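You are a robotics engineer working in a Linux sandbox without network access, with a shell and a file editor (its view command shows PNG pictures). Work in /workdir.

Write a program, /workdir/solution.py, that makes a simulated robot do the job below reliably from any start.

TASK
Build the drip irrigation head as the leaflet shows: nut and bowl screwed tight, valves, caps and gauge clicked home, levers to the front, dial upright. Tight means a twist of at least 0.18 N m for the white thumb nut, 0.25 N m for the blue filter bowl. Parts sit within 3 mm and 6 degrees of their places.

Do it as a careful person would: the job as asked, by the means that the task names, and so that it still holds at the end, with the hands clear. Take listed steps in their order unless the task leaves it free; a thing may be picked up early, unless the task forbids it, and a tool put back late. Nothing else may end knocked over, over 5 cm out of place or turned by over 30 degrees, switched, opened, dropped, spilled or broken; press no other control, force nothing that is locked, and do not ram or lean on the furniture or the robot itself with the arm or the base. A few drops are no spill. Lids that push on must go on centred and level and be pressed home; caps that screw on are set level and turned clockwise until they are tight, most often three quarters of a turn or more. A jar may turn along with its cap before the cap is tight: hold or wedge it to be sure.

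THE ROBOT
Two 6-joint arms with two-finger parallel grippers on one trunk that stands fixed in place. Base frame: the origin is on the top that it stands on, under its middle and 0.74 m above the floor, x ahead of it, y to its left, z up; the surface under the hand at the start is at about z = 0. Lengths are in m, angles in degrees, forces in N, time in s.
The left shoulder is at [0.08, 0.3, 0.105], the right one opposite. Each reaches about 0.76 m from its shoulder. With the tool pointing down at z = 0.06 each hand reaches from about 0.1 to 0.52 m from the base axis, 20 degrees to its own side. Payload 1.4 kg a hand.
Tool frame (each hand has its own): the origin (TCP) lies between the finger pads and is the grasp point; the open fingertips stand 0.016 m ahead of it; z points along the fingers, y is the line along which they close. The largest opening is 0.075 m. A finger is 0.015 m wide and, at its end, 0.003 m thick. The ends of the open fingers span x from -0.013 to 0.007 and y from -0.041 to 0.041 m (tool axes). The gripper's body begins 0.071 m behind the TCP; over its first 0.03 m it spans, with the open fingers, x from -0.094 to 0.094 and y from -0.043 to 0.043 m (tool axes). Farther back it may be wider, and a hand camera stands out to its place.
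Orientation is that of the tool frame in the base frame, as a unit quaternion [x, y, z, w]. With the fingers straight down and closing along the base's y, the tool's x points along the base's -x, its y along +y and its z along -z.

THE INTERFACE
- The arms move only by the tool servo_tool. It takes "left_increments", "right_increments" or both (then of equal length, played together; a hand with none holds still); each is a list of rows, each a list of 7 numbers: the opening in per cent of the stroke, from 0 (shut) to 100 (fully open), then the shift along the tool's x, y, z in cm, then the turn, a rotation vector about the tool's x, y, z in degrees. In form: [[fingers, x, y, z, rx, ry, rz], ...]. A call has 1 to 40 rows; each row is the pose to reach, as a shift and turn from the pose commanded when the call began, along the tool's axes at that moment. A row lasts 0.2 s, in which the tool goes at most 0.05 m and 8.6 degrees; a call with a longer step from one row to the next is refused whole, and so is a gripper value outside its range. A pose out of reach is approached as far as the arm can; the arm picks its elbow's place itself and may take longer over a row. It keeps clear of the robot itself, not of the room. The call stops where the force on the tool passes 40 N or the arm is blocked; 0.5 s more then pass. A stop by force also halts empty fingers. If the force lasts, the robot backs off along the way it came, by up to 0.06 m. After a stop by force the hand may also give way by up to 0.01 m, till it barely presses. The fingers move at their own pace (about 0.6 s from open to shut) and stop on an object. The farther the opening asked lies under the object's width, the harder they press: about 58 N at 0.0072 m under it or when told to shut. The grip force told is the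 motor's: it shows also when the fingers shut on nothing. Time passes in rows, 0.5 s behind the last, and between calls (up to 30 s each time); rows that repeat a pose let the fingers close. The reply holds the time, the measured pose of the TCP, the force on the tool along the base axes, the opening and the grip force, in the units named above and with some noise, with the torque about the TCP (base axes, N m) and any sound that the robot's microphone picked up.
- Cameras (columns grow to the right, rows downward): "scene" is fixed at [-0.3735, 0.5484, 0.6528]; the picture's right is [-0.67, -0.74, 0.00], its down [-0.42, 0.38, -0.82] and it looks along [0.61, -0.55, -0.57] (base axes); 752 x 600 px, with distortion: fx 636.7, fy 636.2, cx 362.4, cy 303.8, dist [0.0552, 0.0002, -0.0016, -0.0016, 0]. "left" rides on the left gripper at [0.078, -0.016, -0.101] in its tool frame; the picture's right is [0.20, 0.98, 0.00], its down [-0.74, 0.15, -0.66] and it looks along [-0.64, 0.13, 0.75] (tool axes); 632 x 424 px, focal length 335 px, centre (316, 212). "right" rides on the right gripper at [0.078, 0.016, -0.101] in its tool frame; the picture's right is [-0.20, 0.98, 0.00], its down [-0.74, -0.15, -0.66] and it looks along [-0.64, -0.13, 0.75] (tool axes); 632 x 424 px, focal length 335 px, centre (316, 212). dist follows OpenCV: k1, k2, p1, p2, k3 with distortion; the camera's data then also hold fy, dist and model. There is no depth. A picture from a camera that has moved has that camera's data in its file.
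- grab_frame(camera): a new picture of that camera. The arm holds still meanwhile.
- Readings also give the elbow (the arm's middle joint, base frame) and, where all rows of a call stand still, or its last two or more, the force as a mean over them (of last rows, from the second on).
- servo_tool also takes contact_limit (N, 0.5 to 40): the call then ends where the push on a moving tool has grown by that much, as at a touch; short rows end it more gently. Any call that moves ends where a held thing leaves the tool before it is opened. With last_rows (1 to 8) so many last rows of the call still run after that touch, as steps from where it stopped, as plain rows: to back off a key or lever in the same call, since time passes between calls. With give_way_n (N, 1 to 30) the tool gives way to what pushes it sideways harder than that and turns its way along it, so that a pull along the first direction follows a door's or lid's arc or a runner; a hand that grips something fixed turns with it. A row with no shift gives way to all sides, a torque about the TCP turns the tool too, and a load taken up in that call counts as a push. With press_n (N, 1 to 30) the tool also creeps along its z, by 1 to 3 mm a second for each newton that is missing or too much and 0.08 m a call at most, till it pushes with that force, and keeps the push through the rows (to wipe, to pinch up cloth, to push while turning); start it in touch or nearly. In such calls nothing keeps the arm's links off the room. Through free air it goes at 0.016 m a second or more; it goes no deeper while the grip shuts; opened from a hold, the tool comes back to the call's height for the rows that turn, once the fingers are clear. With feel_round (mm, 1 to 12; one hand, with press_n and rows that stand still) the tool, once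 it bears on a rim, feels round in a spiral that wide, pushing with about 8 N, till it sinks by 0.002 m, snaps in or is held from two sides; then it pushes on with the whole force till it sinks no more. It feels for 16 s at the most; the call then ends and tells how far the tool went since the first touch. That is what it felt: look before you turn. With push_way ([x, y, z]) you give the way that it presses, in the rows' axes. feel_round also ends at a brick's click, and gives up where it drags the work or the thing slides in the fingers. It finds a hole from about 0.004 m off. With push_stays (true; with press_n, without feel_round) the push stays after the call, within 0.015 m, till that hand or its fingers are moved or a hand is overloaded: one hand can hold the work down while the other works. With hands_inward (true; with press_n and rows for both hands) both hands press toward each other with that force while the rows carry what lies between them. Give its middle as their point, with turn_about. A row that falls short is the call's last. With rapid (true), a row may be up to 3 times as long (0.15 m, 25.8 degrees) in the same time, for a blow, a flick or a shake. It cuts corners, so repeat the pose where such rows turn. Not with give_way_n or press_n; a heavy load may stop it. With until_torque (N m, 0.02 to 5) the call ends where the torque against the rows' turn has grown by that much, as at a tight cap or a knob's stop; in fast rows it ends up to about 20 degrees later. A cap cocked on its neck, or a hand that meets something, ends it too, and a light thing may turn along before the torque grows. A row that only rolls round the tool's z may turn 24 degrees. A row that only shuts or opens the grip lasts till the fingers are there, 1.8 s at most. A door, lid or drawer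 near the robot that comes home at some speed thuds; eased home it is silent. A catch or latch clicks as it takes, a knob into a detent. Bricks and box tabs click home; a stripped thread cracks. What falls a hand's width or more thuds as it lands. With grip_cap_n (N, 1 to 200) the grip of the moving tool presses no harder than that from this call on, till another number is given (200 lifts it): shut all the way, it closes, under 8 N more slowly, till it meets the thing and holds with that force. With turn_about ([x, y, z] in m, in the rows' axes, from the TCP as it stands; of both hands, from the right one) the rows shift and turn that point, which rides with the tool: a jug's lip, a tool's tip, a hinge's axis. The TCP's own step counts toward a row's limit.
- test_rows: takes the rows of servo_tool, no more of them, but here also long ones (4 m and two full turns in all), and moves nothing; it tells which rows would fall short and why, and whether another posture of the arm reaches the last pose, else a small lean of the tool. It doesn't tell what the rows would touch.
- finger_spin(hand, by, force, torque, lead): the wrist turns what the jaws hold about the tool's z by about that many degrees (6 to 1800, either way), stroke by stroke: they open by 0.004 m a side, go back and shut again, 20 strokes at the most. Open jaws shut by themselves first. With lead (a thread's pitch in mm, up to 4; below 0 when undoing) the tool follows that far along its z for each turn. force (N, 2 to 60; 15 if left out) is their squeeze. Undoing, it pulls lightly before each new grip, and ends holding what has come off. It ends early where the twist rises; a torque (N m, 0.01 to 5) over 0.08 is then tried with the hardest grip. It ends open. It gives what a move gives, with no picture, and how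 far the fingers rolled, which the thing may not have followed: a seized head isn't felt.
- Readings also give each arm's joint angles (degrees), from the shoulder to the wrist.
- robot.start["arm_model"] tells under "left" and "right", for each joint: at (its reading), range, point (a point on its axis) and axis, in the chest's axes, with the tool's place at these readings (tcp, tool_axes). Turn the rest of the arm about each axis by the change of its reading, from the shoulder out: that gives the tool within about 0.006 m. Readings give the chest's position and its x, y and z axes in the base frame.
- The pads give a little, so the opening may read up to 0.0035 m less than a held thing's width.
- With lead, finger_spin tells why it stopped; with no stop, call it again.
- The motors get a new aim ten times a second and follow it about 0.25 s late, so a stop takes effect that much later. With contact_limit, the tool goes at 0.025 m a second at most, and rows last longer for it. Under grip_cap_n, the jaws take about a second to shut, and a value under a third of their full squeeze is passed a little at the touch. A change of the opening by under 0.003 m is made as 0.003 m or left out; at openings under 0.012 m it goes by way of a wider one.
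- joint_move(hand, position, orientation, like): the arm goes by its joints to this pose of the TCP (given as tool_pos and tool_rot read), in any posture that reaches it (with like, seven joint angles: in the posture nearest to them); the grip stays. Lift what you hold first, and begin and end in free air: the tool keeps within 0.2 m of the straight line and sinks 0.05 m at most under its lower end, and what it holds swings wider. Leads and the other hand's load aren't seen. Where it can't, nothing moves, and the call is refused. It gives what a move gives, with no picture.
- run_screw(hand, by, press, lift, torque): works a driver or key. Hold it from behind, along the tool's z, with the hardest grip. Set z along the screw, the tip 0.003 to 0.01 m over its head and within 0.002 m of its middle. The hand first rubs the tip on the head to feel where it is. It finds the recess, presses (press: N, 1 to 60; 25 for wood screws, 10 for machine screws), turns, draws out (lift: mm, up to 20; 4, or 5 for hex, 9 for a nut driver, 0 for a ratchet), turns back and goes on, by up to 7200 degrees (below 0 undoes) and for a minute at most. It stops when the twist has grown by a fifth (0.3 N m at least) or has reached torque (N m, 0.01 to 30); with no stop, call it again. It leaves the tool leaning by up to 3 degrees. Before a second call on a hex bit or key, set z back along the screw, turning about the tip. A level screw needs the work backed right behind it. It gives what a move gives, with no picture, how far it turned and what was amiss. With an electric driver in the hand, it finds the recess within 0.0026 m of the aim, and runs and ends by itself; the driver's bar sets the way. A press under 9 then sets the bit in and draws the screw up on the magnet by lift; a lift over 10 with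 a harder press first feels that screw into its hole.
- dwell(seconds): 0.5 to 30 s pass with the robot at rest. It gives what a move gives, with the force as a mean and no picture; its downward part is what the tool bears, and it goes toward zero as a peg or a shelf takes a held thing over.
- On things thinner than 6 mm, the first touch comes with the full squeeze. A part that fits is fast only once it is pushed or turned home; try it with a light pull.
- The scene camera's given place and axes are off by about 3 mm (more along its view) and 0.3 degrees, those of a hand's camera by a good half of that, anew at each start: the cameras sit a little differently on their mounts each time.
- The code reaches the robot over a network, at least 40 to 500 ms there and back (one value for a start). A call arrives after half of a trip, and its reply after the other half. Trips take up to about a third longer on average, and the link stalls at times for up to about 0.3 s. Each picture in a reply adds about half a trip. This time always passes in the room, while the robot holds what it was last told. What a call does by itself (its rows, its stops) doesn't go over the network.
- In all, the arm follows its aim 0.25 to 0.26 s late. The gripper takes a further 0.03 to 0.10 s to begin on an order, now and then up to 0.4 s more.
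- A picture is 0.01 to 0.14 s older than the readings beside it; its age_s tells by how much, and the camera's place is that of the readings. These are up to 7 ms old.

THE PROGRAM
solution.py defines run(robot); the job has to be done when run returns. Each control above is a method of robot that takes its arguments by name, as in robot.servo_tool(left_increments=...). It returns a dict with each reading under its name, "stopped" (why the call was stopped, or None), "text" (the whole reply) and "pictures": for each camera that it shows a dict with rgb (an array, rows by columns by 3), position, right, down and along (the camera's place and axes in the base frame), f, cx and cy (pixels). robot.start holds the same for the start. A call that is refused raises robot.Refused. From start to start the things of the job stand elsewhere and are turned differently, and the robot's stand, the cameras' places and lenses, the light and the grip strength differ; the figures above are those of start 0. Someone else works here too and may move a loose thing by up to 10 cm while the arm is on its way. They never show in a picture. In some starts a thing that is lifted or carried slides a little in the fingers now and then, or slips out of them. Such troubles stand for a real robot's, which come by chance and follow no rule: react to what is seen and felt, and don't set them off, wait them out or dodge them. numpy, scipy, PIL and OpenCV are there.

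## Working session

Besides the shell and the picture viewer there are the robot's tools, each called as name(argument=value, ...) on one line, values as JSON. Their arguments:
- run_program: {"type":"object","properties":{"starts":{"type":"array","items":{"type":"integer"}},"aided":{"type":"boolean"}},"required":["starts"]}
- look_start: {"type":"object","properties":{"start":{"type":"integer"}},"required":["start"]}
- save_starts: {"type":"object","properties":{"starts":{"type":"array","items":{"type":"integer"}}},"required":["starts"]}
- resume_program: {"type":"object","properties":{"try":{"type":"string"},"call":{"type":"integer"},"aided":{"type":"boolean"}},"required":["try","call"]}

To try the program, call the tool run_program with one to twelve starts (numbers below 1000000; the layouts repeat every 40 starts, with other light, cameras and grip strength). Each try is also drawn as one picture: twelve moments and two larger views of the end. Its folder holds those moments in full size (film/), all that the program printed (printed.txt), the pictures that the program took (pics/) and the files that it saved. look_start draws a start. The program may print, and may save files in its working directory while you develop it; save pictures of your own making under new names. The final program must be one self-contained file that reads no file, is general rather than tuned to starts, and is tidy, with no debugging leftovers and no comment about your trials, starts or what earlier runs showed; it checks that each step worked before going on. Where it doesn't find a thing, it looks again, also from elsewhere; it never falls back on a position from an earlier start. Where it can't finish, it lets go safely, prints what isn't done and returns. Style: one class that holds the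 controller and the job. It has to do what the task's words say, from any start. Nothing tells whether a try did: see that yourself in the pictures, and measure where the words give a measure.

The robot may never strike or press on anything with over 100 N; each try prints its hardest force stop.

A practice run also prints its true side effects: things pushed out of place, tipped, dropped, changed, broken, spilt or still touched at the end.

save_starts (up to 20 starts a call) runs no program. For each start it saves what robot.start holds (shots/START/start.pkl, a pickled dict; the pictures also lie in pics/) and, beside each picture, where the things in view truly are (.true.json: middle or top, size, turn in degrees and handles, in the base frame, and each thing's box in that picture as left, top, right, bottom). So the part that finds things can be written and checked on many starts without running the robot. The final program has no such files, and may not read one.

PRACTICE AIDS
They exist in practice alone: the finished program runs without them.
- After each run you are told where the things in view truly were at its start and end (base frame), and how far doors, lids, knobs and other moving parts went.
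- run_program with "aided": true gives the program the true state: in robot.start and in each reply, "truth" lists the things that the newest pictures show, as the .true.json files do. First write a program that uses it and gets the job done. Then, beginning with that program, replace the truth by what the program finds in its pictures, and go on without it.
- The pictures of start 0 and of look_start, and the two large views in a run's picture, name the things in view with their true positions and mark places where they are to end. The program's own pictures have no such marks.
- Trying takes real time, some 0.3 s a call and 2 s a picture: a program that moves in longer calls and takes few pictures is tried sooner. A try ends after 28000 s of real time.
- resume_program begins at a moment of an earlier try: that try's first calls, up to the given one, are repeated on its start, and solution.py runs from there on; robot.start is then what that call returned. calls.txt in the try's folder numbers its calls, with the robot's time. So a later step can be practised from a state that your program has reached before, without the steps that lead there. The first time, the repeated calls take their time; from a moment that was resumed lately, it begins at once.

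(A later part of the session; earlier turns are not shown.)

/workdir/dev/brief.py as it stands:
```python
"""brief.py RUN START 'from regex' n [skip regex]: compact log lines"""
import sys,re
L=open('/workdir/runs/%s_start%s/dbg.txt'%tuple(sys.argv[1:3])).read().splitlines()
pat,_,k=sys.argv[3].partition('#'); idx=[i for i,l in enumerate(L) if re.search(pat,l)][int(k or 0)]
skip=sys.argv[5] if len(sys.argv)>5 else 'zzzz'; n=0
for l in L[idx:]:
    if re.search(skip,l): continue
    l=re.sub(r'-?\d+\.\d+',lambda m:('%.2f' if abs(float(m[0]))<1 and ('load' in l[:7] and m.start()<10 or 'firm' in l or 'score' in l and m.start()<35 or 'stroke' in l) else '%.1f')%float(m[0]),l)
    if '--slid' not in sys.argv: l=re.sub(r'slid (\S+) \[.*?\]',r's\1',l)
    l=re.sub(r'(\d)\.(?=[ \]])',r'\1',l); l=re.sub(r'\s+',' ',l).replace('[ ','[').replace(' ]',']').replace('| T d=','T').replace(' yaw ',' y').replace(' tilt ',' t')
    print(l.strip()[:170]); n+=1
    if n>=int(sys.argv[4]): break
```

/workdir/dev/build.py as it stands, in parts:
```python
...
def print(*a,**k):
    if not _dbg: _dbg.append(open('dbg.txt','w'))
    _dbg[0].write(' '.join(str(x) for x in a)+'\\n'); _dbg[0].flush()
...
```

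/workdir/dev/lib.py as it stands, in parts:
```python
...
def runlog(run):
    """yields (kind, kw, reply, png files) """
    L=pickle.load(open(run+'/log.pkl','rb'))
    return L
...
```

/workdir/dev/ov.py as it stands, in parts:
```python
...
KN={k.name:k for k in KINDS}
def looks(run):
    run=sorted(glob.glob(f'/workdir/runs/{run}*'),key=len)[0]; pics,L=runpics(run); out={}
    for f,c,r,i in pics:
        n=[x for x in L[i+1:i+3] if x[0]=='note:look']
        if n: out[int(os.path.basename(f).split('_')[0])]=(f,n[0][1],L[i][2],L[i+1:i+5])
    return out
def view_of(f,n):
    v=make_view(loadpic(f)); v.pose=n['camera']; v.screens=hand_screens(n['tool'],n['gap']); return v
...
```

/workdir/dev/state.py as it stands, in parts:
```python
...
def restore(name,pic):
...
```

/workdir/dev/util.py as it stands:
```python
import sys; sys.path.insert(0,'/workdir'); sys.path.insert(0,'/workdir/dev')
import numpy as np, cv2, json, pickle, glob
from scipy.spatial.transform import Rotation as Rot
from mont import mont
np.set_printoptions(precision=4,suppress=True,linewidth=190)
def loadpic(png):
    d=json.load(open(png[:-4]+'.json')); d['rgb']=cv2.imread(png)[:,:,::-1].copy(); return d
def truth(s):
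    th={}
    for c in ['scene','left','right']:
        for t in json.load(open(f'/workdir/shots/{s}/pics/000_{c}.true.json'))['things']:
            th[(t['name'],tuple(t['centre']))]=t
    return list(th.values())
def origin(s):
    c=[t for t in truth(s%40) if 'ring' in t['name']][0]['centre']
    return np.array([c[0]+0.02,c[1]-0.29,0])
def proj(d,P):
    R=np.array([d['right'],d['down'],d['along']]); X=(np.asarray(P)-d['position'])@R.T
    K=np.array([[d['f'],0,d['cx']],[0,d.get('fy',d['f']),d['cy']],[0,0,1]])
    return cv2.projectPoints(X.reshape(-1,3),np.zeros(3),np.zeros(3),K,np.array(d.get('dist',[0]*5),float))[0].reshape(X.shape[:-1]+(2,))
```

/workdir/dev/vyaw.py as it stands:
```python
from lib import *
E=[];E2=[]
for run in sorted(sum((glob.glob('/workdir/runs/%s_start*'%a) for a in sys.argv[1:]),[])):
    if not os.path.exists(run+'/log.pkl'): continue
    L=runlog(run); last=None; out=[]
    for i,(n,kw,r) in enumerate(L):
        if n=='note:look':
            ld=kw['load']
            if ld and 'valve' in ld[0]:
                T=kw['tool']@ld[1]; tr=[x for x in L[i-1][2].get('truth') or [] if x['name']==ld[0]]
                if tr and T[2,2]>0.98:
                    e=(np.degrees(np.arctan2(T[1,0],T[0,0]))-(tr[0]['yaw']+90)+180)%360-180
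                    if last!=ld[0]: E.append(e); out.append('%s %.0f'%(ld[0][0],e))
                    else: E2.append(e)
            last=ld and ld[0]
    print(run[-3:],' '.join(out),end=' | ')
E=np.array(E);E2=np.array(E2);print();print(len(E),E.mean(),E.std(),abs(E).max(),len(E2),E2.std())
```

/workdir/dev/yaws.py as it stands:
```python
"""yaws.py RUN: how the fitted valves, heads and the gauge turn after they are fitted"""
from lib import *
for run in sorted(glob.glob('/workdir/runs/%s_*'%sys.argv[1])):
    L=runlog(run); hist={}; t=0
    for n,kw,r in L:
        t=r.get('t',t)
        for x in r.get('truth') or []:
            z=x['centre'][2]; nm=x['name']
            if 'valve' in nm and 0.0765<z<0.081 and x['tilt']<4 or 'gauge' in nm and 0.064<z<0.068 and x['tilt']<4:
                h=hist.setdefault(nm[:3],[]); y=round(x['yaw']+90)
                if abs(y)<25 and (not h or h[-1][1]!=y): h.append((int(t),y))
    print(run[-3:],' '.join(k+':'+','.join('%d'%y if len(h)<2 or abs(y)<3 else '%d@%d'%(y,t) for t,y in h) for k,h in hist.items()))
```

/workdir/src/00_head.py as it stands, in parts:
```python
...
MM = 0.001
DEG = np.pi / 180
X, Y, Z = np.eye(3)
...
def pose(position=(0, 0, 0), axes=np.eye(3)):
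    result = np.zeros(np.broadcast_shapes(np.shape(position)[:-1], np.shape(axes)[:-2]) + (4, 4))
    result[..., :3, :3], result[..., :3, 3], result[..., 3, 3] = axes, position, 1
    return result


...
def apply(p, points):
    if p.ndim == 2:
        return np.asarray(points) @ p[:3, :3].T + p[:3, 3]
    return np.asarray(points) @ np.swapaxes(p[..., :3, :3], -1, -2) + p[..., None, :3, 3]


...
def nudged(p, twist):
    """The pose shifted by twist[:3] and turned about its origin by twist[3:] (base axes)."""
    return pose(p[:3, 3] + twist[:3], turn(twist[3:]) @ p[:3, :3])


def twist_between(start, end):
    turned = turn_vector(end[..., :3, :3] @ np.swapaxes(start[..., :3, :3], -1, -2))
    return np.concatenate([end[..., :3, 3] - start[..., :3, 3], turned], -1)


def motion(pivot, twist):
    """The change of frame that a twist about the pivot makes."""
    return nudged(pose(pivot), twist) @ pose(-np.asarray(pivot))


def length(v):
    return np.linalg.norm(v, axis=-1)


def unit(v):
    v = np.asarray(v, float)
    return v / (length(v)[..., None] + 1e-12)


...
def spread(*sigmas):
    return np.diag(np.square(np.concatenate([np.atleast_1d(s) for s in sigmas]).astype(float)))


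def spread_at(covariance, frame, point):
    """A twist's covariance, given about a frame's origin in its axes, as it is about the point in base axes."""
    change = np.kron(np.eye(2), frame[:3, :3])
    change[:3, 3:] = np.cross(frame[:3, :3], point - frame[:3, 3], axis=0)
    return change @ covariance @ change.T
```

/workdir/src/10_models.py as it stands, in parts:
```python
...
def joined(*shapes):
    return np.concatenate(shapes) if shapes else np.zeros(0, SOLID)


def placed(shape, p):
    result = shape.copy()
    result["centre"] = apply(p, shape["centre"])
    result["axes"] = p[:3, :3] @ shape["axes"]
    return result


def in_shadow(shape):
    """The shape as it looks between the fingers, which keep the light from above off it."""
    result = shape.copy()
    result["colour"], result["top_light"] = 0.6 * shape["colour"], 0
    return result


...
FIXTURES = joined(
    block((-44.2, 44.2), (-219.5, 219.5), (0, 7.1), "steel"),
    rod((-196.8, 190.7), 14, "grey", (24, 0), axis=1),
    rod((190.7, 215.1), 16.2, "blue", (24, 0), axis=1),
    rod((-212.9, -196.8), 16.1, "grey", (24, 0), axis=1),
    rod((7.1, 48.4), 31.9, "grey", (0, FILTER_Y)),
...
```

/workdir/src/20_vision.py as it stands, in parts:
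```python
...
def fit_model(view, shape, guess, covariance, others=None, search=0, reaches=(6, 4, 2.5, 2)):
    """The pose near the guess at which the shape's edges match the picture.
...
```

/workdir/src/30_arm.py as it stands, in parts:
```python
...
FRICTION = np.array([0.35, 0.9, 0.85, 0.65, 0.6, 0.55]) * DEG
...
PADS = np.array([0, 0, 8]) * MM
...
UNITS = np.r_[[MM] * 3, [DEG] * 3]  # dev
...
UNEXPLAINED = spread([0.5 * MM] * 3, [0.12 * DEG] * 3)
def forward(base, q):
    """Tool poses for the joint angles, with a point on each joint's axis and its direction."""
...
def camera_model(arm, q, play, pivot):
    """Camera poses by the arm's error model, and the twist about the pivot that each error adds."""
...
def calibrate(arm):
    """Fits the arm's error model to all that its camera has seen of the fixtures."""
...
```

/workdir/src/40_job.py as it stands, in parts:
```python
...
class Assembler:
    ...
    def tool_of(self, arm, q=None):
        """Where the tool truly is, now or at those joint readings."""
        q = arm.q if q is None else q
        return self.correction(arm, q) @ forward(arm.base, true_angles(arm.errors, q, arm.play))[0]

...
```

View /tmp/a.png

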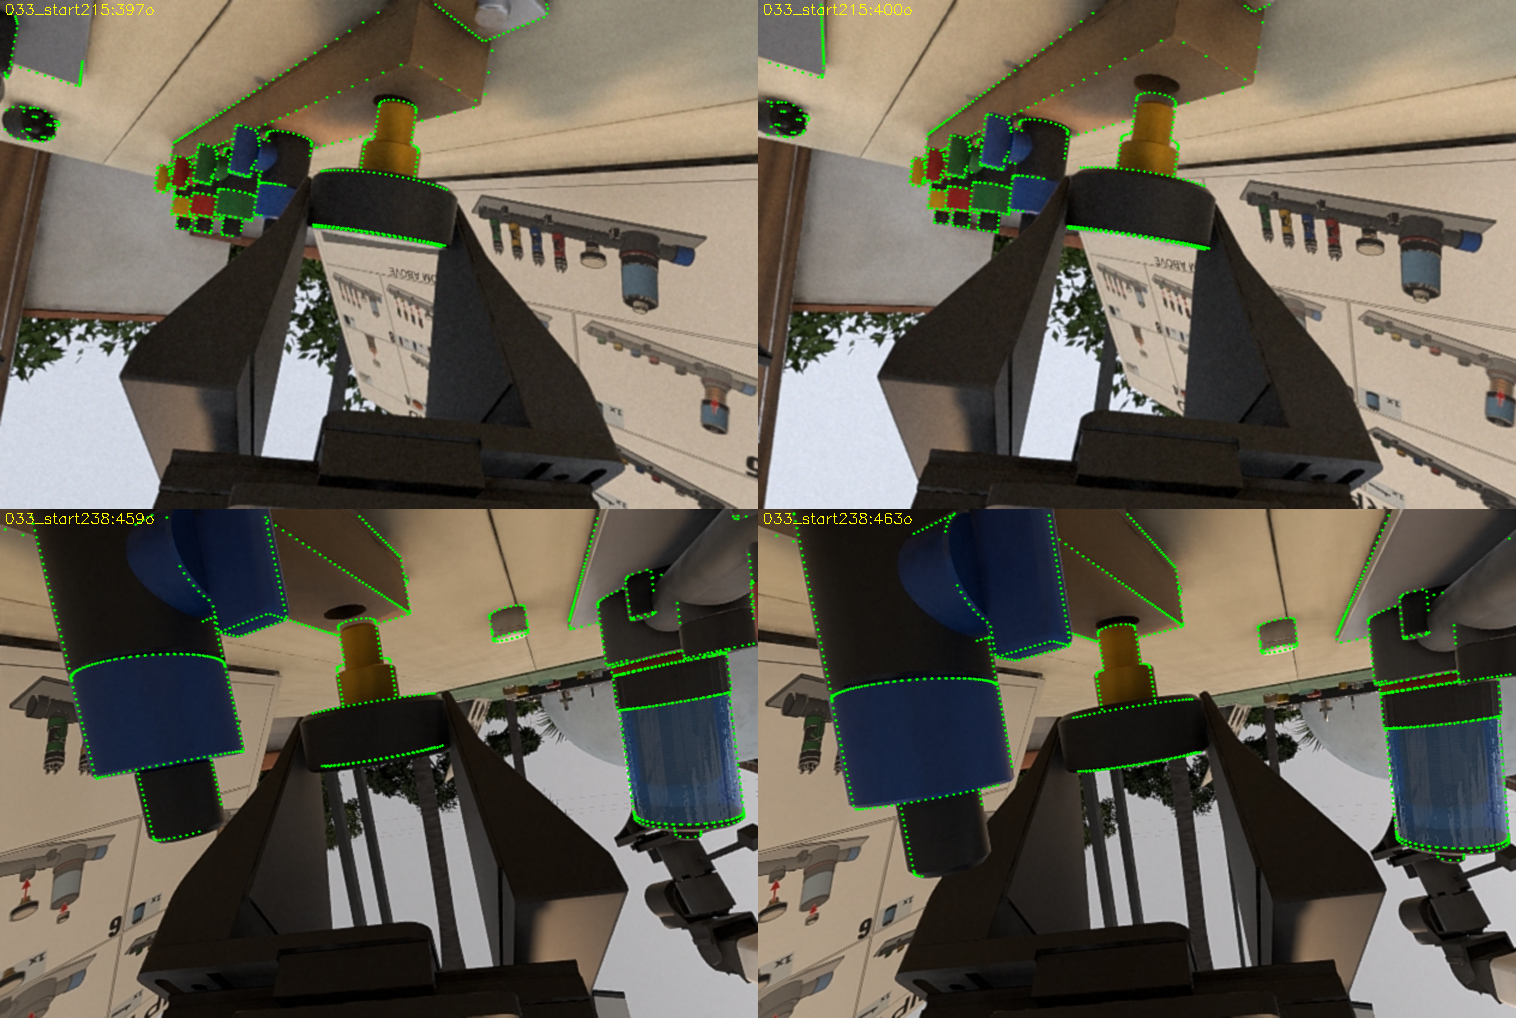

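```bash
cd /workdir/dev; export OMP_NUM_THREADS=1; sed -n '/^def fit_model/,/^def [a-z_]*(/p' ../src/20_vision.py; sed -n 76,102p ../src/10_models.py; cat > dbg1.py <<'E'
from state import *
for name,pics in (('033_start215',(397,400)),('033_start238',(459,463,475))):
  for pic in pics:
    A,arm,v=restore(name,pic)
    n=looks(name)[pic][1]
    q,play,pivot,guess,info,pull=n['sighting']
    print(name[-3:],pic,'cam',(v.pose[:3,3]/MM).round(1),'along',v.pose[:3,2].round(2),'fit cam',(guess[:3,3]/MM).round(1))
    prev=[s for s in arm.sightings[:-1]]
    arm.sightings=prev; calibrate(arm); calibrate(arm)
    g=A.tool_of(arm)@nudged(arm.mount,arm.errors[30:]); print('   prior cam',(g[:3,3]/MM).round(1), 'sd',(np.sqrt(np.diag(2*(camera_model(arm,arm.q,arm.play,pivot)[1]@arm.doubt@camera_model(arm,arm.q,arm.play,pivot)[1].T+UNEXPLAINED)))/UNITS).round(2))
E
python3 dbg1.py
```

```text
def fit_model(view, shape, guess, covariance, others=None, search=0, reaches=(6, 4, 2.5, 2)):
    """The pose near the guess at which the shape's edges match the picture.

    The covariance tells how far the guess may be off, as a twist about its origin. With search,
    the best shift within so many pixels is taken first.
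    """
    stiffness = np.linalg.inv(covariance)
    found = SimpleNamespace(pose=guess, score=0.0, count=0, information=np.zeros((6, 6)), surprise=0.0)
    for reach in ((None,) if search else ()) + tuple(reaches):
        edges = expected_edges(view, placed(shape, found.pose), others, 4.0 if reach else 3.0)
        if len(edges.points) < 8:
            found.score, found.count = 0.0, len(edges.points)
            return found
        pixels = project(view, edges.points)
        if reach is None:
            offset = edges.normals @ best_shift(view, edges, int(search))
            strength, scale = np.ones(len(offset)), 1e3
        else:
            offset, strength = trace_edges(view, edges, pixels, reach)
            scale = 0.35 + 0.2 * reach
        targets = pixels + offset[:, None] * edges.normals
        local = apply(inverse(found.pose), edges.points)
        noise = (0.6 if reach and reach < 3 else 1.2 if reach else 4.0) * max(1.0, np.sqrt(len(local) / 150))
        for iteration in range(5):
            points = apply(found.pose, local)
            miss = ((targets - project(view, points)) * edges.normals).sum(1)
            width = scale * (3.0, 2.0, 1.4, 1.0, 1.0)[iteration]
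            weight = strength * (strength > 0.15) / (1 + (miss / width) ** 2) ** 2 / noise ** 2
            slopes = edge_slopes(view, points, edges.normals, found.pose[:3, 3])
            found.information = slopes.T @ (slopes * weight[:, None])
            drift = twist_between(guess, found.pose)
            found.pose = nudged(found.pose, np.linalg.solve(found.information + stiffness,
                                                            slopes.T @ (weight * miss) - stiffness @ drift))
        merit = np.minimum(np.linalg.norm(edges.change, axis=1), 0.6)
        match = np.minimum(strength / 0.6, 1) * np.exp(-0.5 * (miss / 0.9) ** 2)
        found.score, found.count = float(match @ merit / merit.sum()), len(local)
        found.edges, found.match, found.miss = edges, match, miss
    found.drift = drift = twist_between(guess, found.pose)
    found.surprise = float(np.sqrt(drift @ stiffness @ drift))
    found.covariance = np.linalg.inv(found.information + stiffness)
    return found

# The manifold's middle is the origin of the fixtures, and the middle of its foot that of a part.
FILTER_Y, GAUGE_Y = 135, 50
SOCKET_Y = {"red": -20, "blue": -72, "yellow": -124, "green": -176}
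RACK_HOLES = np.array([[130, y, 8] for y in (-45, -125, -190, -255, -320)]) * MM
RACK_TOPS = np.array([[130, y, 22] for y in (-85, -157, -222, -287)]) * MM
RING_STAND = np.array([-20, 290, 12]) * MM
BENCH_TOP = np.array([[-360, -585], [500, 585]]) * MM
FIXTURES = joined(
    block((-44.2, 44.2), (-219.5, 219.5), (0, 7.1), "steel"),
    rod((-196.8, 190.7), 14, "grey", (24, 0), axis=1),
    rod((190.7, 215.1), 16.2, "blue", (24, 0), axis=1),
    rod((-212.9, -196.8), 16.1, "grey", (24, 0), axis=1),
    rod((7.1, 48.4), 31.9, "grey", (0, FILTER_Y)),
    rod((48.4, 70), 24.4, "grey", (0, FILTER_Y)),
    rod((70, 124.5), 7.7, "black", (0, FILTER_Y)),
    rod((124.5, 137.3), 3.8, "black", (0, FILTER_Y)),
    rod((30, 56.6), 12, "grey", (0, GAUGE_Y), 6.5),
    *[rod((30, 41.4), 12, "grey", (0, y)) for y in SOCKET_Y.values()],
    *[rod((41.4, 57), 12.3, colour, (0, y), 6.5) for colour, y in SOCKET_Y.items()],
    *[block((13.2 * side, 23 * side), (y - 5, y + 5), (7.1, 28.8), "black") for side in (-1, 1) for y in (87, -46, -150)],
    block((114, 146), (-340.3, -19.7), (0, 21.3), "wood"),
    block((118.6, 141.4), (-19.7, 1.2), (0, 2.8), "steel"),
    block((118.6, 141.4), (-361.2, -340.3), (0, 2.8), "steel"),
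    rod((0, 10.6), 27, "wood", (-20, 290)),
    rod((10.6, 15.9), 21.2, "wood", (-20, 290)),
    block((-31.4, -8.6), (242.5, 337.5), (0, 2.8), "steel"))

215 397 cam [320.  292.   76.8] along [ 0.62 -0.78 -0.02] fit cam [320.4 291.9  77.7]
   prior cam [320.4 291.9  77.7] sd [1.14 0.92 0.9  0.21 0.24 0.19]
215 400 cam [326.6 283.5  72.6] along [ 0.61 -0.79  0.02] fit cam [326.4 282.6  73.1]
   prior cam [326.4 282.6  73.1] sd [0.92 0.85 0.84 0.2  0.22 0.18]
238 459 cam [ 338.9 -243.7   64.5] along [0.4  0.91 0.07] fit cam [ 339.3 -242.7   64.8]
   prior cam [ 339.3 -242.7   64.8] sd [2.35 1.42 1.15 0.25 0.3  0.24]
238 463 cam [ 343.8 -240.2   58.6] along [0.39 0.92 0.07] fit cam [ 343.7 -239.7   58.6]
   prior cam [ 343.7 -239.7   58.6] sd [1.07 0.99 0.94 0.23 0.26 0.23]
238 475 cam [ 347.2 -231.3   62.3] along [0.39 0.92 0.04] fit cam [ 347.3 -230.9   62.5]
   prior cam [ 347.3 -230.9   62.5] sd [0.89 0.9  0.85 0.21 0.22 0.21]
```

```bash
cd /workdir/dev; export OMP_NUM_THREADS=1; cat > loadset.py <<'E'
"""collects the looks at held parts, with the truth"""
from ov import *
out=[]
for run in sorted(sum((glob.glob('/workdir/runs/%s_start*'%a) for a in sys.argv[1:]),[])):
    if not os.path.exists(run+'/log.pkl'): continue
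    name=os.path.basename(run); L0=runlog(run)
    c=[t for r in L0 for t in (r[2].get('truth') or []) if 'ring' in t['name']][0]['centre']; org=np.array([c[0]+0.02,c[1]-0.29,0])
    prev=None
    for pic,(f,n,r,after) in sorted(looks(name).items()):
        if n['load'] and r.get('truth'):
            k=KN[n['load'][0]]; P=n['tool']@n['load'][1]; mid=apply(P,k.middle+[-0.008*k.lever,0,0])
            w=k.name.split()[-1]; T=[t for t in r['truth'] if t['name'].split()[-1]==w]
            if T:
                cs=[apply(n['bench'],np.array(t['centre'])-org) for t in T]; j=np.argmin([length(x-mid) for x in cs])
                if length(cs[j]-mid)<0.04:
                    first=prev is None or not prev['load']
                    if first: pick=prev['tool']
                    out.append(dict(name=name,pic=pic,f=f,n={a:b for a,b in n.items() if a!='sighting'},centre=cs[j],tilt=T[j]['tilt'],first=first,pick=pick))
        prev=n
pickle.dump(out,open('/tmp/loadset.pkl','wb')); print(len(out))
E
python3 loadset.py 030 031 032 033; cat > loadev.py <<'E'
from ov import *
S=pickle.load(open('/tmp/loadset.pkl','rb'))
def ctx(s):
    n=s['n']; v=view_of(s['f'],n); v.robot=n['robot']
    others=joined(placed(FIXTURES,n['bench']),*[placed(KN[k].shape,P) for k,P,_ in n['parts']],n['robot'],n['leaflet'])
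    return v,n['tool'],others,KN[n['load'][0]],n['load'][1]
def err(s,k,P): return (s['centre']-apply(P,k.middle+[-0.008*k.lever,0,0]))/MM
def fitted(c,pitch,shift,swing,search,sunk=0,cov=None):
    view,tool,others,kind,gripped=c
    guess = tool @ motion(PADS, np.r_[0, 0, 0, pitch * DEG * Y]) @ gripped @ pose(-sunk * MM * Z)
    D=spread([shift * MM, 0.5 * MM, shift * MM], np.array([0.5, swing, 0.5]) * DEG)
    if cov is not None: D[:3,:3]=cov
    doubt = spread_at(D, tool @ pose(PADS), guess[:3, 3])
    doubt[3:, 3:] += np.outer(guess[:3, 2], guess[:3, 2]) * (4 * DEG * kind.lever) ** 2
    return fit_model(view, in_shadow(kind.shape), guess, doubt, others, search)
if __name__=='__main__':
    R=[]
    for i,s in enumerate(S):
        c=ctx(s); v,tool,_,k,g=c; a,b=fitted(c,0,0.8,1.2,0),fitted(c,0,4,2,28)
        ray=unit(apply(tool@g,k.middle)-v.pose[:3,3])
        R.append(dict(i=i,kind=k.name.split()[-1],e0=err(s,k,tool@g),ea=err(s,k,a.pose),eb=err(s,k,b.pose),sa=a.score,sb=b.score,ray=ray,tool=tool[:3,:3],pa=a.pose,pb=b.pose))
    pickle.dump(R,open('/tmp/loadres.pkl','wb'))
E
time python3 loadev.py; python3 - <<'E'
from loadev import *
R=pickle.load(open('/tmp/loadres.pkl','rb'))
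for r in R:
    s=S[r['i']]
    if r['sb']>max(r['sa']+0.1,0.35) or length(r['e0'])>4.5:
        t=r['tool'].T
        print(s['name'][1:3],s['name'][9:],s['pic'],r['kind'][:4],'F' if s['first'] else ' ','%.2f %.2f'%(r['sa'],r['sb']),'e0',(t@r['e0']).round().astype(int),'eb',(t@r['eb']).round().astype(int),'g',(t@-Z).round(1)[[0,2]])
E
```

```text
1271
30 100 610 head F 0.80 0.90 e0 [1 1 1] eb [-2  1  2] g [-0.6  0.8]
30 84 514 valv F 0.09 0.25 e0 [ 3  1 20] eb [-3 -1 15] g [-0.  1.]
30 84 520 valv   0.09 0.14 e0 [ 5  0 19] eb [ 8  1 24] g [0. 1.]
30 93 415 cap F 0.03 0.85 e0 [-9  0  2] eb [-1  0  1] g [0.3 1. ]
30 95 124 pack F 0.62 0.76 e0 [2 1 3] eb [ 1  0 -2] g [0.2 1. ]
30 95 544 valv F 0.07 0.69 e0 [ 9  1 18] eb [-1  1  0] g [0.2 1. ]
30 99 503 valv F 0.46 0.56 e0 [ 2 -1  0] eb [-2  0  3] g [-0.7  0.7]
30 99 523 valv   0.51 0.51 e0 [-2  1  4] eb [-3  1  5] g [-0.7  0.7]
32 132 560 head F 0.44 0.57 e0 [ 1  0 -2] eb [-1  0  1] g [-0.3  1. ]
32 132 564 head   0.47 0.61 e0 [-1  0  1] eb [-4 -1  4] g [-0.3  1. ]
32 132 576 head   0.67 0.75 e0 [-4 -1  4] eb [-2  0  1] g [-0.3  1. ]
32 132 587 head   0.72 0.75 e0 [-4 -1  4] eb [-2 -1  2] g [-0.3  1. ]
32 137 838 head F 0.42 0.61 e0 [ 1  1 -1] eb [ 0 -1 -1] g [0.8 0.6]
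32 140 625 head F 0.58 0.71 e0 [0 1 1] eb [-2  1  3] g [-0.7  0.7]
32 143 649 head F 0.63 0.73 e0 [ 0 -1  0] eb [-2  0  3] g [-0.7  0.7]
32 156 710 head F 0.37 0.54 e0 [ 1  1 -1] eb [-3  3  3] g [0.8 0.6]
33 162 247 pack F 0.08 0.59 e0 [9 0 1] eb [ 0 -1 -1] g [0.3 1. ]
33 182 674 head F 0.53 0.63 e0 [-2  0 -1] eb [-2 -1  3] g [0.8 0.7]
33 215 397 gaug F 0.54 0.67 e0 [ 0  1 -1] eb [-4  2  6] g [0.7 0.7]
33 215 400 gaug   0.70 0.70 e0 [-5  0  6] eb [-6  1  7] g [0.8 0.6]
33 215 413 gaug   0.71 0.71 e0 [-5  1  6] eb [-6  1  6] g [0.8 0.6]
33 215 421 gaug   0.71 0.71 e0 [-5  1  6] eb [-5  1  7] g [0.8 0.6]
33 215 429 gaug   0.71 0.71 e0 [-5  1  7] eb [-6  1  8] g [0.8 0.6]
33 215 438 gaug   0.71 0.71 e0 [-6  1  7] eb [-6  1  7] g [0.8 0.6]
33 215 453 gaug   0.70 0.70 e0 [-5  0  7] eb [-5  0  7] g [0.8 0.6]
33 215 465 gaug   0.69 0.69 e0 [-5  1  6] eb [-6  1  7] g [0.8 0.6]
33 215 473 gaug   0.70 0.70 e0 [-5  1  7] eb [-6  1  7] g [0.8 0.7]
33 215 476 gaug   0.71 0.71 e0 [-6  1  7] eb [-6  1  7] g [0.8 0.6]
33 215 487 gaug   0.66 0.67 e0 [-5  1  7] eb [-7  1  8] g [0.8 0.6]
33 215 501 gaug   0.72 0.72 e0 [-5  1  7] eb [-5  1  7] g [0.8 0.6]
33 215 516 gaug   0.71 0.70 e0 [-5  0  7] eb [-5  0  7] g [0.8 0.6]
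33 215 530 gaug   0.71 0.71 e0 [-5  1  7] eb [-5  1  7] g [0.8 0.6]
33 215 544 gaug   0.73 0.73 e0 [-5  1  7] eb [-5  1  7] g [0.8 0.6]
33 215 557 gaug   0.66 0.66 e0 [-5  1  7] eb [-7  1  8] g [0.8 0.6]
33 215 567 gaug   0.65 0.65 e0 [-5  1  5] eb [-6  1  6] g [0.8 0.6]
33 215 570 gaug   0.63 0.62 e0 [-5  1  6] eb [-6  1  7] g [0.8 0.6]
33 215 585 gaug   0.62 0.62 e0 [-5  1  7] eb [-7  1  7] g [0.8 0.6]
33 215 599 gaug   0.63 0.63 e0 [-5  2  6] eb [-5  2  6] g [0.8 0.6]
33 215 607 gaug   0.67 0.67 e0 [-5  1  6] eb [-5  1  6] g [0.8 0.6]
33 215 618 gaug   0.63 0.61 e0 [-5  1  6] eb [-5  0  7] g [0.8 0.6]
33 215 633 gaug   0.66 0.66 e0 [-5  1  6] eb [-5  1  7] g [0.8 0.6]
33 215 644 gaug   0.63 0.58 e0 [-6  2  7] eb [-7  1  8] g [0.8 0.6]
33 215 655 gaug   0.62 0.61 e0 [-5  2  7] eb [-5  2  7] g [-0.1  1. ]
33 215 668 gaug   0.59 0.60 e0 [-5  2  8] eb [-6  2  8] g [-0.1  1. ]
33 215 680 gaug   0.59 0.59 e0 [-5  1  7] eb [-5  1  7] g [-0.1  1. ]
33 215 690 gaug   0.65 0.65 e0 [-6  1  8] eb [-6  1  8] g [-0.1  1. ]
33 215 703 gaug   0.60 0.59 e0 [-6  0  7] eb [-6  0  7] g [-0.1  1. ]
33 215 715 gaug   0.67 0.67 e0 [-4  1  7] eb [-4  1  7] g [-0.1  1. ]
33 215 727 gaug   0.64 0.63 e0 [-3 -1  7] eb [-4 -1  7] g [-0.1  1. ]
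33 215 740 gaug   0.62 0.62 e0 [-5 -1  7] eb [-6 -1  7] g [-0.1  1. ]
33 222 148 pack F 0.10 0.80 e0 [-6  0  1] eb [ 1  0 -1] g [0.3 1. ]
33 238 463 gaug   0.56 0.73 e0 [ 1 -1 -1] eb [-5 -2  6] g [0.8 0.6]
33 238 475 gaug   0.69 0.71 e0 [-5 -1  6] eb [-7 -2  8] g [0.8 0.6]
33 238 489 gaug   0.68 0.71 e0 [-6 -2  7] eb [-8 -2  9] g [0.8 0.6]
33 238 501 gaug   0.69 0.69 e0 [-6 -1  7] eb [-6 -1  8] g [0.8 0.6]
33 238 511 gaug   0.68 0.69 e0 [-5 -1  7] eb [-6 -1  7] g [0.8 0.6]
33 238 519 gaug   0.69 0.69 e0 [-6 -1  8] eb [-6 -1  8] g [0.8 0.6]
33 238 528 gaug   0.73 0.73 e0 [-6 -1  8] eb [-7 -1  9] g [0.8 0.6]
33 238 540 gaug   0.65 0.65 e0 [-6 -2  8] eb [-6 -2  8] g [0.8 0.6]
33 238 542 gaug   0.68 0.69 e0 [-6 -1  7] eb [-8 -2  8] g [0.8 0.6]
33 238 553 gaug   0.66 0.66 e0 [-6 -2  7] eb [-6 -2  7] g [0.8 0.6]
33 238 565 gaug   0.66 0.66 e0 [-6 -2  8] eb [-6 -2  8] g [0.8 0.6]
33 238 577 gaug   0.70 0.70 e0 [-6 -1  7] eb [-6 -2  8] g [0.8 0.6]
33 238 590 gaug   0.66 0.64 e0 [-6 -2  7] eb [-7 -2  8] g [0.8 0.6]
33 238 603 gaug   0.66 0.66 e0 [-6 -2  8] eb [-6 -2  8] g [0.8 0.6]
33 238 613 gaug   0.65 0.65 e0 [-6 -2  7] eb [-7 -2  8] g [0.8 0.6]
33 238 624 gaug   0.61 0.61 e0 [-5 -3  7] eb [-6 -3  8] g [-0.1  1. ]
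33 238 633 gaug   0.65 0.65 e0 [-5 -1  7] eb [-5 -2  8] g [-0.1  1. ]
33 238 642 gaug   0.63 0.63 e0 [-5 -1  7] eb [-6 -1  7] g [-0.1  1. ]
33 238 653 gaug   0.64 0.63 e0 [-5 -1  7] eb [-5 -1  7] g [-0.1  1. ]
33 238 663 gaug   0.63 0.63 e0 [-5 -2  7] eb [-6 -2  7] g [-0.1  1. ]
33 238 674 gaug   0.62 0.62 e0 [-5 -2  8] eb [-6 -2  8] g [-0.1  1. ]
33 238 682 gaug   0.61 0.61 e0 [-5 -3  7] eb [-6 -3  7] g [-0.1  1. ]
33 238 692 gaug   0.65 0.65 e0 [-5 -2  6] eb [-5 -2  6] g [-0.1  1. ]
33 238 701 gaug   0.67 0.67 e0 [-6 -1  7] eb [-6 -1  7] g [-0.1  1. ]
33 238 709 gaug   0.61 0.60 e0 [-6 -2  7] eb [-6 -3  7] g [-0.1  1. ]
33 238 718 gaug   0.65 0.65 e0 [-6 -2  6] eb [-6 -2  7] g [-0.1  1. ]
real	1m59.028s
user	1m50.633s
sys	0m4.959s
```

```bash
cd /workdir && python3 dev/brief.py 033 169 '== yellow valve' 12 ; python3 dev/brief.py 033 175 '== red valve' 11; cd dev; python3 yaws.py 033; python3 vyaw.py 033; cd ..; python3 dev/brief.py 033 169 'held up' 3; grep -B8 "held up" runs/033_start169/dbg.txt | cut -c1-150
```

```text
== yellow valve t 1149 cpu 39 wall 1724
seen yellow valve q 2.8 turn_known True T[0 -0 -0] y-90 t0 z 8
plan right 0.9 lean 2 change [7 -0.4 2.5 -0.6 -4.7 0.6]
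at grasp [-1.4 0.1 -5.9 0.7 2.2 -0.8] 2.2
load 0.54 3.6 [2.1 -0.5 0.1 0.7 -0.9 -2] s0.6 T[1 -1 2] y-81 t4 z 66
to final [277.0 -284.1 46] lean 3
load 0.54 3.7 [1.9 -0.6 0.1 0.8 -1.1 -3.1] s0.6 T[0 -1 2] y-83 t4 z 58
over rim 58 [0.2 -0.3 11.8 0.0 -1.2 -0.0]
sunk 0 [-0.5 -0.2 2.4 0.1 0.1 -0.2] 6.6 T[-1 -1 4] y-83 t2 z 50
! 1192.2 None snap [1.8 1.2 27.3]
pushed 28 [1.8 1.2 27.3] [277.5 -284.2 40.6] T[-1 -1 3] y-83 t1 z 44
== green valve t 1199 cpu 41 wall 1833
== red valve t 986 cpu 35 wall 1473
seen red valve q 2.6 turn_known True T[-0 -2 -0] y-90 t0 z 8
plan left 2.1 lean 11 change [3.2 -3.4 10.4 -4.2 -3.6 -0.8]
at grasp [-7.2 5.3 -8.9 2.3 3.1 -0.8] -2.5
load 0.57 2.5 [2.3 -0.4 -0.0 0.0 1.3 -3.3] s0.6 T[1 -0 -1] y-82 t1 z 65
to final [279.6 209.2 46] lean 10
load 0.59 2.5 [2.3 -0.4 -0.1 -0.2 1.2 -3.6] s0.6 T[1 0 -1] y-85 t2 z 59
over rim 58 [-0.2 0.0 14.1 -0.3 -1.1 0.9]
sunk 0 [-1.4 -0.6 7.3 -1.0 -1.1 0.2] 7.6 T[-0 -0 7] y-85 t2 z 52
! 1029.8 None snap [-0.8 -1.2 18.2]
pushed 24 [-0.8 -1.2 18.2] [277.7 209.6 44.8] T[2 -1 0] y-86 t2 z 44
162 pre:0,1 red:0 blu:1 yel:0,-1 gre:1
169 pre:0 red:0,1 blu:1 yel:7 gre:0
173 pre:0 red:-1 blu:1,0,1 yel:0 gre:0
175 pre:0,-1,0 red:7@1012,4@1029 blu:1 yel:-1,0 gre:0
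182 pre:0 red:0,1 blu:0 yel:0 gre:2
188 pre:0 red:0,1 blu:0 yel:0 gre:0,-1
196 pre:0 red:0 blu:1 yel:0 gre:1
198 pre:1 red:1 blu:1 yel:0 gre:1
215 
222 pre:0 red:0 blu:0,1 yel:0 gre:0
228 pre:1 red:1 blu:2 yel:1 gre:1
238 
162 r -0 b 1 y 1 g -0 | 169 r -1 b 1 y -8 g 0 | 173 r 0 b -1 y 0 g 0 | 175 r -7 b -2 y -1 g -2 | 182 r 1 b 1 y 1 g -0 | 188 r -2 b -0 y -1 g 1 | 196 r 1 b 0 y 0 g -1 | 198 r -0 b 1 y 0 g -1 | 215  | 222 r 1 b 1 y 1 g 0 | 228 r 1 b 0 y -0 g 0 | 238  | 
40 -0.3784771931523707 1.8483905641419371 8.203864500266775 43 1.3768919762035807
Trouble: the right arm was held up on its way.
look right score 0.00 n 0 reach 6 surprise 0.0 moved [0 -0 -0 0 0 0]
seen bowl q 2.2 turn_known True T[1 -1 0] y-71 t0 z 0
  firm 3 0.2 [ 0.34 -0.21 -0.04 -0.04 -0.11 -1.11]
  firm 6 0.28 [ 0.41 -0.53 -0.43 -0.09 -0.21 -3.98]
  firm 9 0.32 [ 0.36 -0.57 -0.4  -0.05 -0.33 -6.81]
  firm 12 0.37 [-0.25 -0.6  -0.55  0.01 -0.21 -8.94]
  firm 15 0.5 [ -0.02  -0.8   -0.51   0.02  -0.44 -12.  ]
  stroke at 1 sunk 7.2 0.5 [ 0.56 -1.03  1.17  0.47 -0.65  3.76] | T d=[-0.  0. -1.] yaw 138 tilt 0 z 128
  inspect nut score 0.77 n 98 [-0.03 -0.24 -0.1   0.38 -0.16  0.  ] | T d=[-0.  0. -1.] yaw 138 tilt 0 z 128
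== bowl t 746 cpu 29 wall 938
Trouble: the right arm was held up on its way.
```

```bash
cd /workdir && cat dev/raw.py; python3 dev/raw.py 033_start169 1155 1172 0; python3 dev/raw.py 033_start175 996 1010 0; grep -h "at grasp" runs/03[23]_start*/dbg.txt | python3 -c "
import sys,re,numpy as np
a=np.array([[float(x) for x in re.findall(r'-?\d+\.\d*(?:e-?\d+)?',l)][:6] for l in sys.stdin]); print(len(a),np.histogram(a[:,2],[-20,-7,-5,-3,-2,-1,0,1,2,4,9])[0], (np.hypot(a[:,0],a[:,1])>3).sum())"
```

```text
"""raw.py RUN t0 t1 [n]: calls with their reply text"""
import sys,glob,pickle,numpy as np
np.set_printoptions(precision=1,suppress=True,linewidth=200)
L=pickle.load(open(glob.glob('/workdir/runs/%s*/log.pkl'%sys.argv[1])[0],'rb')); t0,t1=map(float,sys.argv[2:4]); W=int(sys.argv[4]) if len(sys.argv)>4 else 300
for i,(n,kw,r) in enumerate(L):
    if 't' in r and t0<=r['t']<=t1:
        k=[k for k in kw if k.endswith('increments')]
        nm=k[0].split('_')[0] if k else kw.get('hand','left')
        print('%.1f'%r['t'],n,nm,len(kw[k[0]]) if k else kw,np.array(kw[k[0]][-1]) if k else '',r[nm+'_joint angles'],'gap %.1f'%(r[nm+'_finger_gap']*1e3),r[nm+'_ft_force'])
        a=[x[1] for x in L[i+1:i+2] if x[0]=='note:aim']
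        if a: print('    aim',a[0]['aim']*57.296,'q',a[0]['q']*57.296)
        tx=r['text'].split('\n')[0]
        if W: print('    ',tx[:W])
1156.1 servo_tool right 11 [49.3 -0.1  0.7  3.1  2.1  1.6  1.1] [-22.6, 36.3, 0.0, 66.4, 77.5, 92.6, -36.8] gap 38.0 [6.0, -2.7, 1.4]
    aim [-23.3  32.5  70.6  75.5   3.  -35.8] q [-22.6  36.3  66.4  77.5   2.6 -36.8]
1157.3 servo_tool right 3 [49.3  1.5  0.3 -0.2 -2.   2.7  0.8] [-23.0, 36.2, 0.0, 66.8, 79.7, 92.7, -36.5] gap 38.0 [5.1, -2.1, 0.6]
    aim [-24.3  32.5  70.6  78.8   3.  -35.8] q [-23.   36.2  66.8  79.7   2.7 -36.5]
1158.4 servo_tool right 3 [49.3 -0.2 -0.8  0.1  0.9 -1.3  0.9] [-23.7, 36.2, 0.0, 66.8, 79.4, 92.7, -36.5] gap 38.0 [2.9, -1.1, -0.7]
    aim [-25.1  32.5  70.6  77.2   3.  -35.8] q [-23.7  36.2  66.8  79.4   2.7 -36.5]
1159.6 servo_tool right 3 [49.3 -0.4 -0.3  0.1  0.7 -0.9  0.1] [-23.8, 36.2, 0.0, 66.8, 78.3, 92.7, -36.4] gap 38.0 [2.6, -0.6, -0.1]
    aim [-25.1  32.5  70.6  76.1   3.  -35.8] q [-23.8  36.2  66.8  78.3   2.7 -36.4]
1161.6 servo_tool right 7 [49.3  0.3  0.5  4.2 -4.   5.5 -0.4] [-23.9, 40.1, 0.0, 66.8, 78.1, 92.7, -36.4] gap 38.0 [-0.9, 0.7, 2.1]
    aim [-25.1  39.2  70.6  76.2   3.  -35.8] q [-23.9  40.1  66.8  78.1   2.7 -36.4]
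1162.8 servo_tool right 3 [49.3 -0.9  0.8 -0.   0.4 -0.3 -1.7] [-22.4, 40.1, 0.0, 67.0, 77.6, 92.9, -36.3] gap 38.0 [-0.1, -1.4, 2.2]
    aim [-23.4  39.2  70.6  75.8   3.  -35.8] q [-22.4  40.1  66.9  77.6   2.9 -36.3]
1163.9 servo_tool right 3 [49.3  0.4 -0.4  0.  -0.1 -0.   0.8] [-22.8, 40.1, 0.0, 67.0, 77.6, 92.9, -36.4] gap 38.0 [-0.5, 0.5, 1.6]
    aim [-24.2  39.2  70.6  75.8   3.  -35.8] q [-22.8  40.1  67.   77.6   2.9 -36.4]
1165.1 servo_tool right 3 [49.3  0.4 -0.5  0.  -0.1 -0.1  0.9] [-24.1, 40.1, 0.0, 67.0, 77.6, 92.8, -36.4] gap 38.0 [-1.5, 0.3, 0.9]
    aim [-25.2  39.2  70.6  75.7   3.  -35.8] q [-24.1  40.1  67.   77.6   2.8 -36.4]
1166.5 servo_tool right 3 [49.3 -0.8  0.9 -0.1  0.3 -0.1 -1.8] [-22.5, 40.2, 0.0, 67.0, 77.4, 92.8, -36.4] gap 38.0 [-1.5, -1.0, 1.2]
    aim [-23.4  39.2  70.6  75.6   3.  -35.8] q [-22.5  40.2  67.   77.4   2.8 -36.4]
1168.2 servo_tool right 5 [0. 0. 0. 0. 0. 0. 0.] [-22.5, 40.4, 0.0, 67.0, 76.7, 93.8, -36.5] gap 21.3 [0.3, -1.2, 0.3]
    aim [-23.4  39.2  70.6  75.6   3.  -35.8] q [-22.4  40.4  67.   76.7   3.8 -36.5]
1170.6 servo_tool right 9 [ 0.  -0.5 -0.6 -3.7  0.7 -1.   0.1] [-22.5, 41.4, 0.0, 57.4, 84.6, 93.6, -36.4] gap 21.3 [-6.9, 2.4, -2.8]
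    aim [-23.3  40.5  60.1  83.6   3.  -35.8] q [-22.5  41.4  57.4  84.6   3.6 -36.4]
996.7 servo_tool left 3 [49.3  1.5  0.7 -0.3 -2.4  2.5  1. ] [40.7, 46.3, 0.0, 48.6, 78.1, 94.6, 46.4] gap 37.7 [1.1, -0.8, -1.1]
    aim [-41.6  43.5  51.5  77.2  -4.3 -45.5] q [-40.7  46.3  48.6  78.1  -4.6 -46.4]
998.0 servo_tool left 3 [49.3 -0.1 -0.8  0.   1.3 -1.1  0.5] [41.2, 46.3, 0.0, 48.6, 77.4, 94.6, 46.4] gap 37.7 [0.8, 0.2, -0.6]
    aim [-42.3  43.5  51.5  75.6  -4.3 -45.5] q [-41.2  46.3  48.6  77.4  -4.6 -46.4]
999.2 servo_tool left 3 [49.3 -0.2 -0.5  0.   0.9 -0.8  0.1] [41.2, 46.3, 0.0, 48.6, 76.8, 94.6, 46.4] gap 37.7 [-0.4, 1.7, -2.9]
    aim [-42.4  43.5  51.5  74.4  -4.3 -45.5] q [-41.2  46.3  48.6  76.8  -4.6 -46.4]
1000.6 servo_tool left 3 [49.3 -0.2 -0.3  0.   0.6 -0.6  0. ] [41.4, 46.3, 0.0, 48.6, 75.5, 94.6, 46.4] gap 37.7 [3.7, -2.9, 0.5]
    aim [-42.6  43.5  51.5  73.5  -4.3 -45.5] q [-41.4  46.3  48.5  75.4  -4.6 -46.4]
1002.9 servo_tool left 8 [49.3  1.8  1.5  3.5 -5.7  5.6  0.6] [41.4, 49.1, 0.0, 48.6, 77.6, 94.4, 46.1] gap 37.7 [-5.0, 5.7, -2.0]
    aim [-42.5  48.5  51.5  76.5  -4.3 -45.5] q [-41.4  49.1  48.6  77.6  -4.4 -46.1]
1004.2 servo_tool left 3 [49.3 -1.4  0.4  0.2  0.9 -1.  -1.7] [40.6, 49.2, 0.0, 48.5, 77.1, 94.3, 46.1] gap 37.7 [-5.1, 3.5, -0.2]
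    aim [-40.9  48.5  51.5  75.1  -4.3 -45.5] q [-40.6  49.2  48.5  77.1  -4.3 -46.1]
1005.5 servo_tool left 3 [49.3  0.2 -0.8  0.   1.  -0.8  0.8] [40.9, 49.2, 0.0, 48.5, 76.0, 94.2, 46.2] gap 37.7 [-2.5, 1.6, 0.0]
    aim [-41.8  48.5  51.5  73.9  -4.3 -45.5] q [-40.9  49.1  48.5  76.   -4.2 -46.2]
1007.0 servo_tool left 3 [49.3  0.  -0.3  0.   0.4 -0.4  0.3] [40.9, 49.2, 0.0, 48.5, 75.7, 94.2, 46.2] gap 37.7 [-4.6, 4.7, -0.4]
    aim [-42.1  48.5  51.5  73.3  -4.3 -45.5] q [-40.9  49.2  48.5  75.7  -4.2 -46.2]
1008.3 servo_tool left 3 [49.3  0.1 -0.3 -0.   0.2 -0.2  0.3] [41.2, 49.2, 0.0, 48.5, 75.1, 94.2, 46.2] gap 37.7 [-1.8, 2.7, 0.1]
    aim [-42.4  48.5  51.5  73.   -4.3 -45.5] q [-41.2  49.2  48.5  75.1  -4.2 -46.2]
442 [  3   4  14  31 102 142 109  35   2   0] 32
```

```bash
cd /workdir/dev; export OMP_NUM_THREADS=1; cat > drift.py <<'E'
"""drift.py RUN [v]: the aim's error as seen after long moves"""
from lib import *
for run in sorted(glob.glob('/workdir/runs/%s*'%sys.argv[1])):
    L=runlog(run); out={'left':[],'right':[]}; lastq={}
    for i,(n,kw,r) in enumerate(L):
        if n=='note:aim':
            a=kw['arm']; base=np.array([0.06,0.3 if a=='left' else -0.3,0.105]); t=L[i-1][2]['t']; rep=L[i-1][2]
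            if rep['stopped']: out[a].append((t,None,rep['stopped'][:60]))
            elif a in lastq and (abs(kw['q']-lastq[a])[:4]>3*DEG).all() and kw['way'][:4].all():
                e=twist_between(forward(base,kw['q']+kw['way']*FRICTION)[0],forward(base,kw['aim'])[0])/UNITS
                out[a].append((t,e,''))
            lastq[a]=kw['q']
        if n=='joint_move': out[kw['hand']].append((r.get('t',0),None,'joint_move'))
    for a in out:
        E=[(t,e) for t,e,_ in out[a] if e is not None]
        if len(sys.argv)>2:
            if sys.argv[2]==a:
                for t,e,s in out[a]: print('%.0f'%t,s if e is None else e.round().astype(int),end=' | ')
        else:
            T=np.array([t for t,e in E]); X=np.array([e for t,e in E]); s=''
            for lo,hi in ((0,300),(300,700),(700,1100),(1100,2000)):
                m=(T>=lo)&(T<hi); s+=' %-20s'%(np.median(X[m,:3],0).round().astype(int) if m.sum()>2 else '')
            print(run[-3:],a[0],s)
E
python3 drift.py 033; python3 drift.py 033_start169 right
```

```text
162 l  [ 1 -1  1]           [ 1 -1  3]           [0 0 3]              [0 1 1]             
162 r  [0 0 1]                                                        [ 0 -1  3]          
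169 l  [2 0 0]              [2 2 0]                                                       
169 r  [1 0 1]                                   [0 0 2]              [-7 -1  1]          
173 l  [ 1 -1  0]           [1 1 1]              [-1  0  1]           [-2  0  4]          
173 r  [2 1 1]                                                        [ 3  1 -1]          
175 l  [0 1 2]              [1 0 2]              [-2 -1  3]           [-2  0  4]          
175 r  [ 0  0 -1]                                                                         
182 l  [ 1 -1  2]           [ 1 -1  3]           [ 0 -1  3]                               
182 r  [ 2 -1  2]                                                     [2 3 2]             
188 l  [1 0 1]              [2 1 4]              [2 2 0]                                  
188 r  [1 0 0]                                   [1 0 2]              [ 3 -1  3]          
196 l  [1 0 2]              [0 1 3]              [1 0 3]                                  
196 r  [1 0 1]                                   [ 3 -2  2]           [ 2 -1  3]          
198 l  [ 0 -1  1]           [-1  0  2]           [3 0 2]                                  
198 r  [ 1  0 -1]                                                     [ 0 -1  0]          
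215 l  [0 0 0]              [0 0 2]              [-1  0  3]           [4 4 4]             
215 r  [ 1 -1  1]                                                                         
222 l  [ 0 -1  1]           [ 2 -2  5]           [1 0 2]                                  
222 r  [1 2 0]                                                        [ 2 -3  0]          
228 l  [1 0 1]              [1 1 3]              [ 6  2 -1]                               
228 r  [1 0 2]                                   [0 0 2]              [ 0 -3  1]          
238 l  [1 0 0]              [ 1 -1  4]           [ 2 -1  2]                               
238 r  [1 0 0]                                                        [ 2 -1  3]          
8 [2 1 0 0 0 1] | 35 [3 0 0 0 0 0] | 38 [ 3  0  3  0  0 -1] | 42 [ 2  1 -1  0  0  0] | 48 [ 4 -2 -1  0  0  0] | 52 [-1 -3  2  0  0  0] | 56 [ 2 -2  2  0  0  0] | 78 [0 1 3 1 0 0] | 84 [ 0 -3 -2  0  0  0] | 130 [ 1 -1 -4  0 -1 -1] | 168 [0 0 1 0 0 0] | 171 [-1  0  1  0  0  0] | 186 [0 0 2 1 0 0] | 205 [0 0 1 0 0 0] | 450 [-1 -2  4  0  0  0] | 721 stopped in row 7 (right hand): the torque grew by the amount | 750 [2 5 4 0 0 0] | 773 [ 1  2  2  1 -1 -1] | 826 [ 0  0  4  0 -1  0] | 941 stopped in row 12 (right hand): the torque grew by the amoun | 965 [-1  1 -1  0 -1 -1] | 972 [-5  0  5  0 -1 -1] | 1016 [ 0 -4  1  0  0 -1] | 1028 [ 0  0 -3  0  0 -2] | 1066 [-9  0  0  0  0 -1] | 1085 [-4 -2  5  0 -1 -1] | 1174 [-6 -2  3  0 -1 -1] | 1249 [-6  2  1  0 -1 -1] | 1263 [-3 -1  3  0 -1 -2] | 1288 [-8  1  0  0 -1 -1] | 1347 [-1 -4  3 -1 -1 -1] | 1381 [-9  1  1 -1  0 -1] | 1394 [-9  5 -1  0  0 -1] | 1400 [-12  -6  -5  -1   1  -1] | 1410 [-5 -4  1  0  0 -2] | 1414 [-7 -2  0  0  0 -1] | 1452 [-9  1  0  0  0 -1] | 
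```

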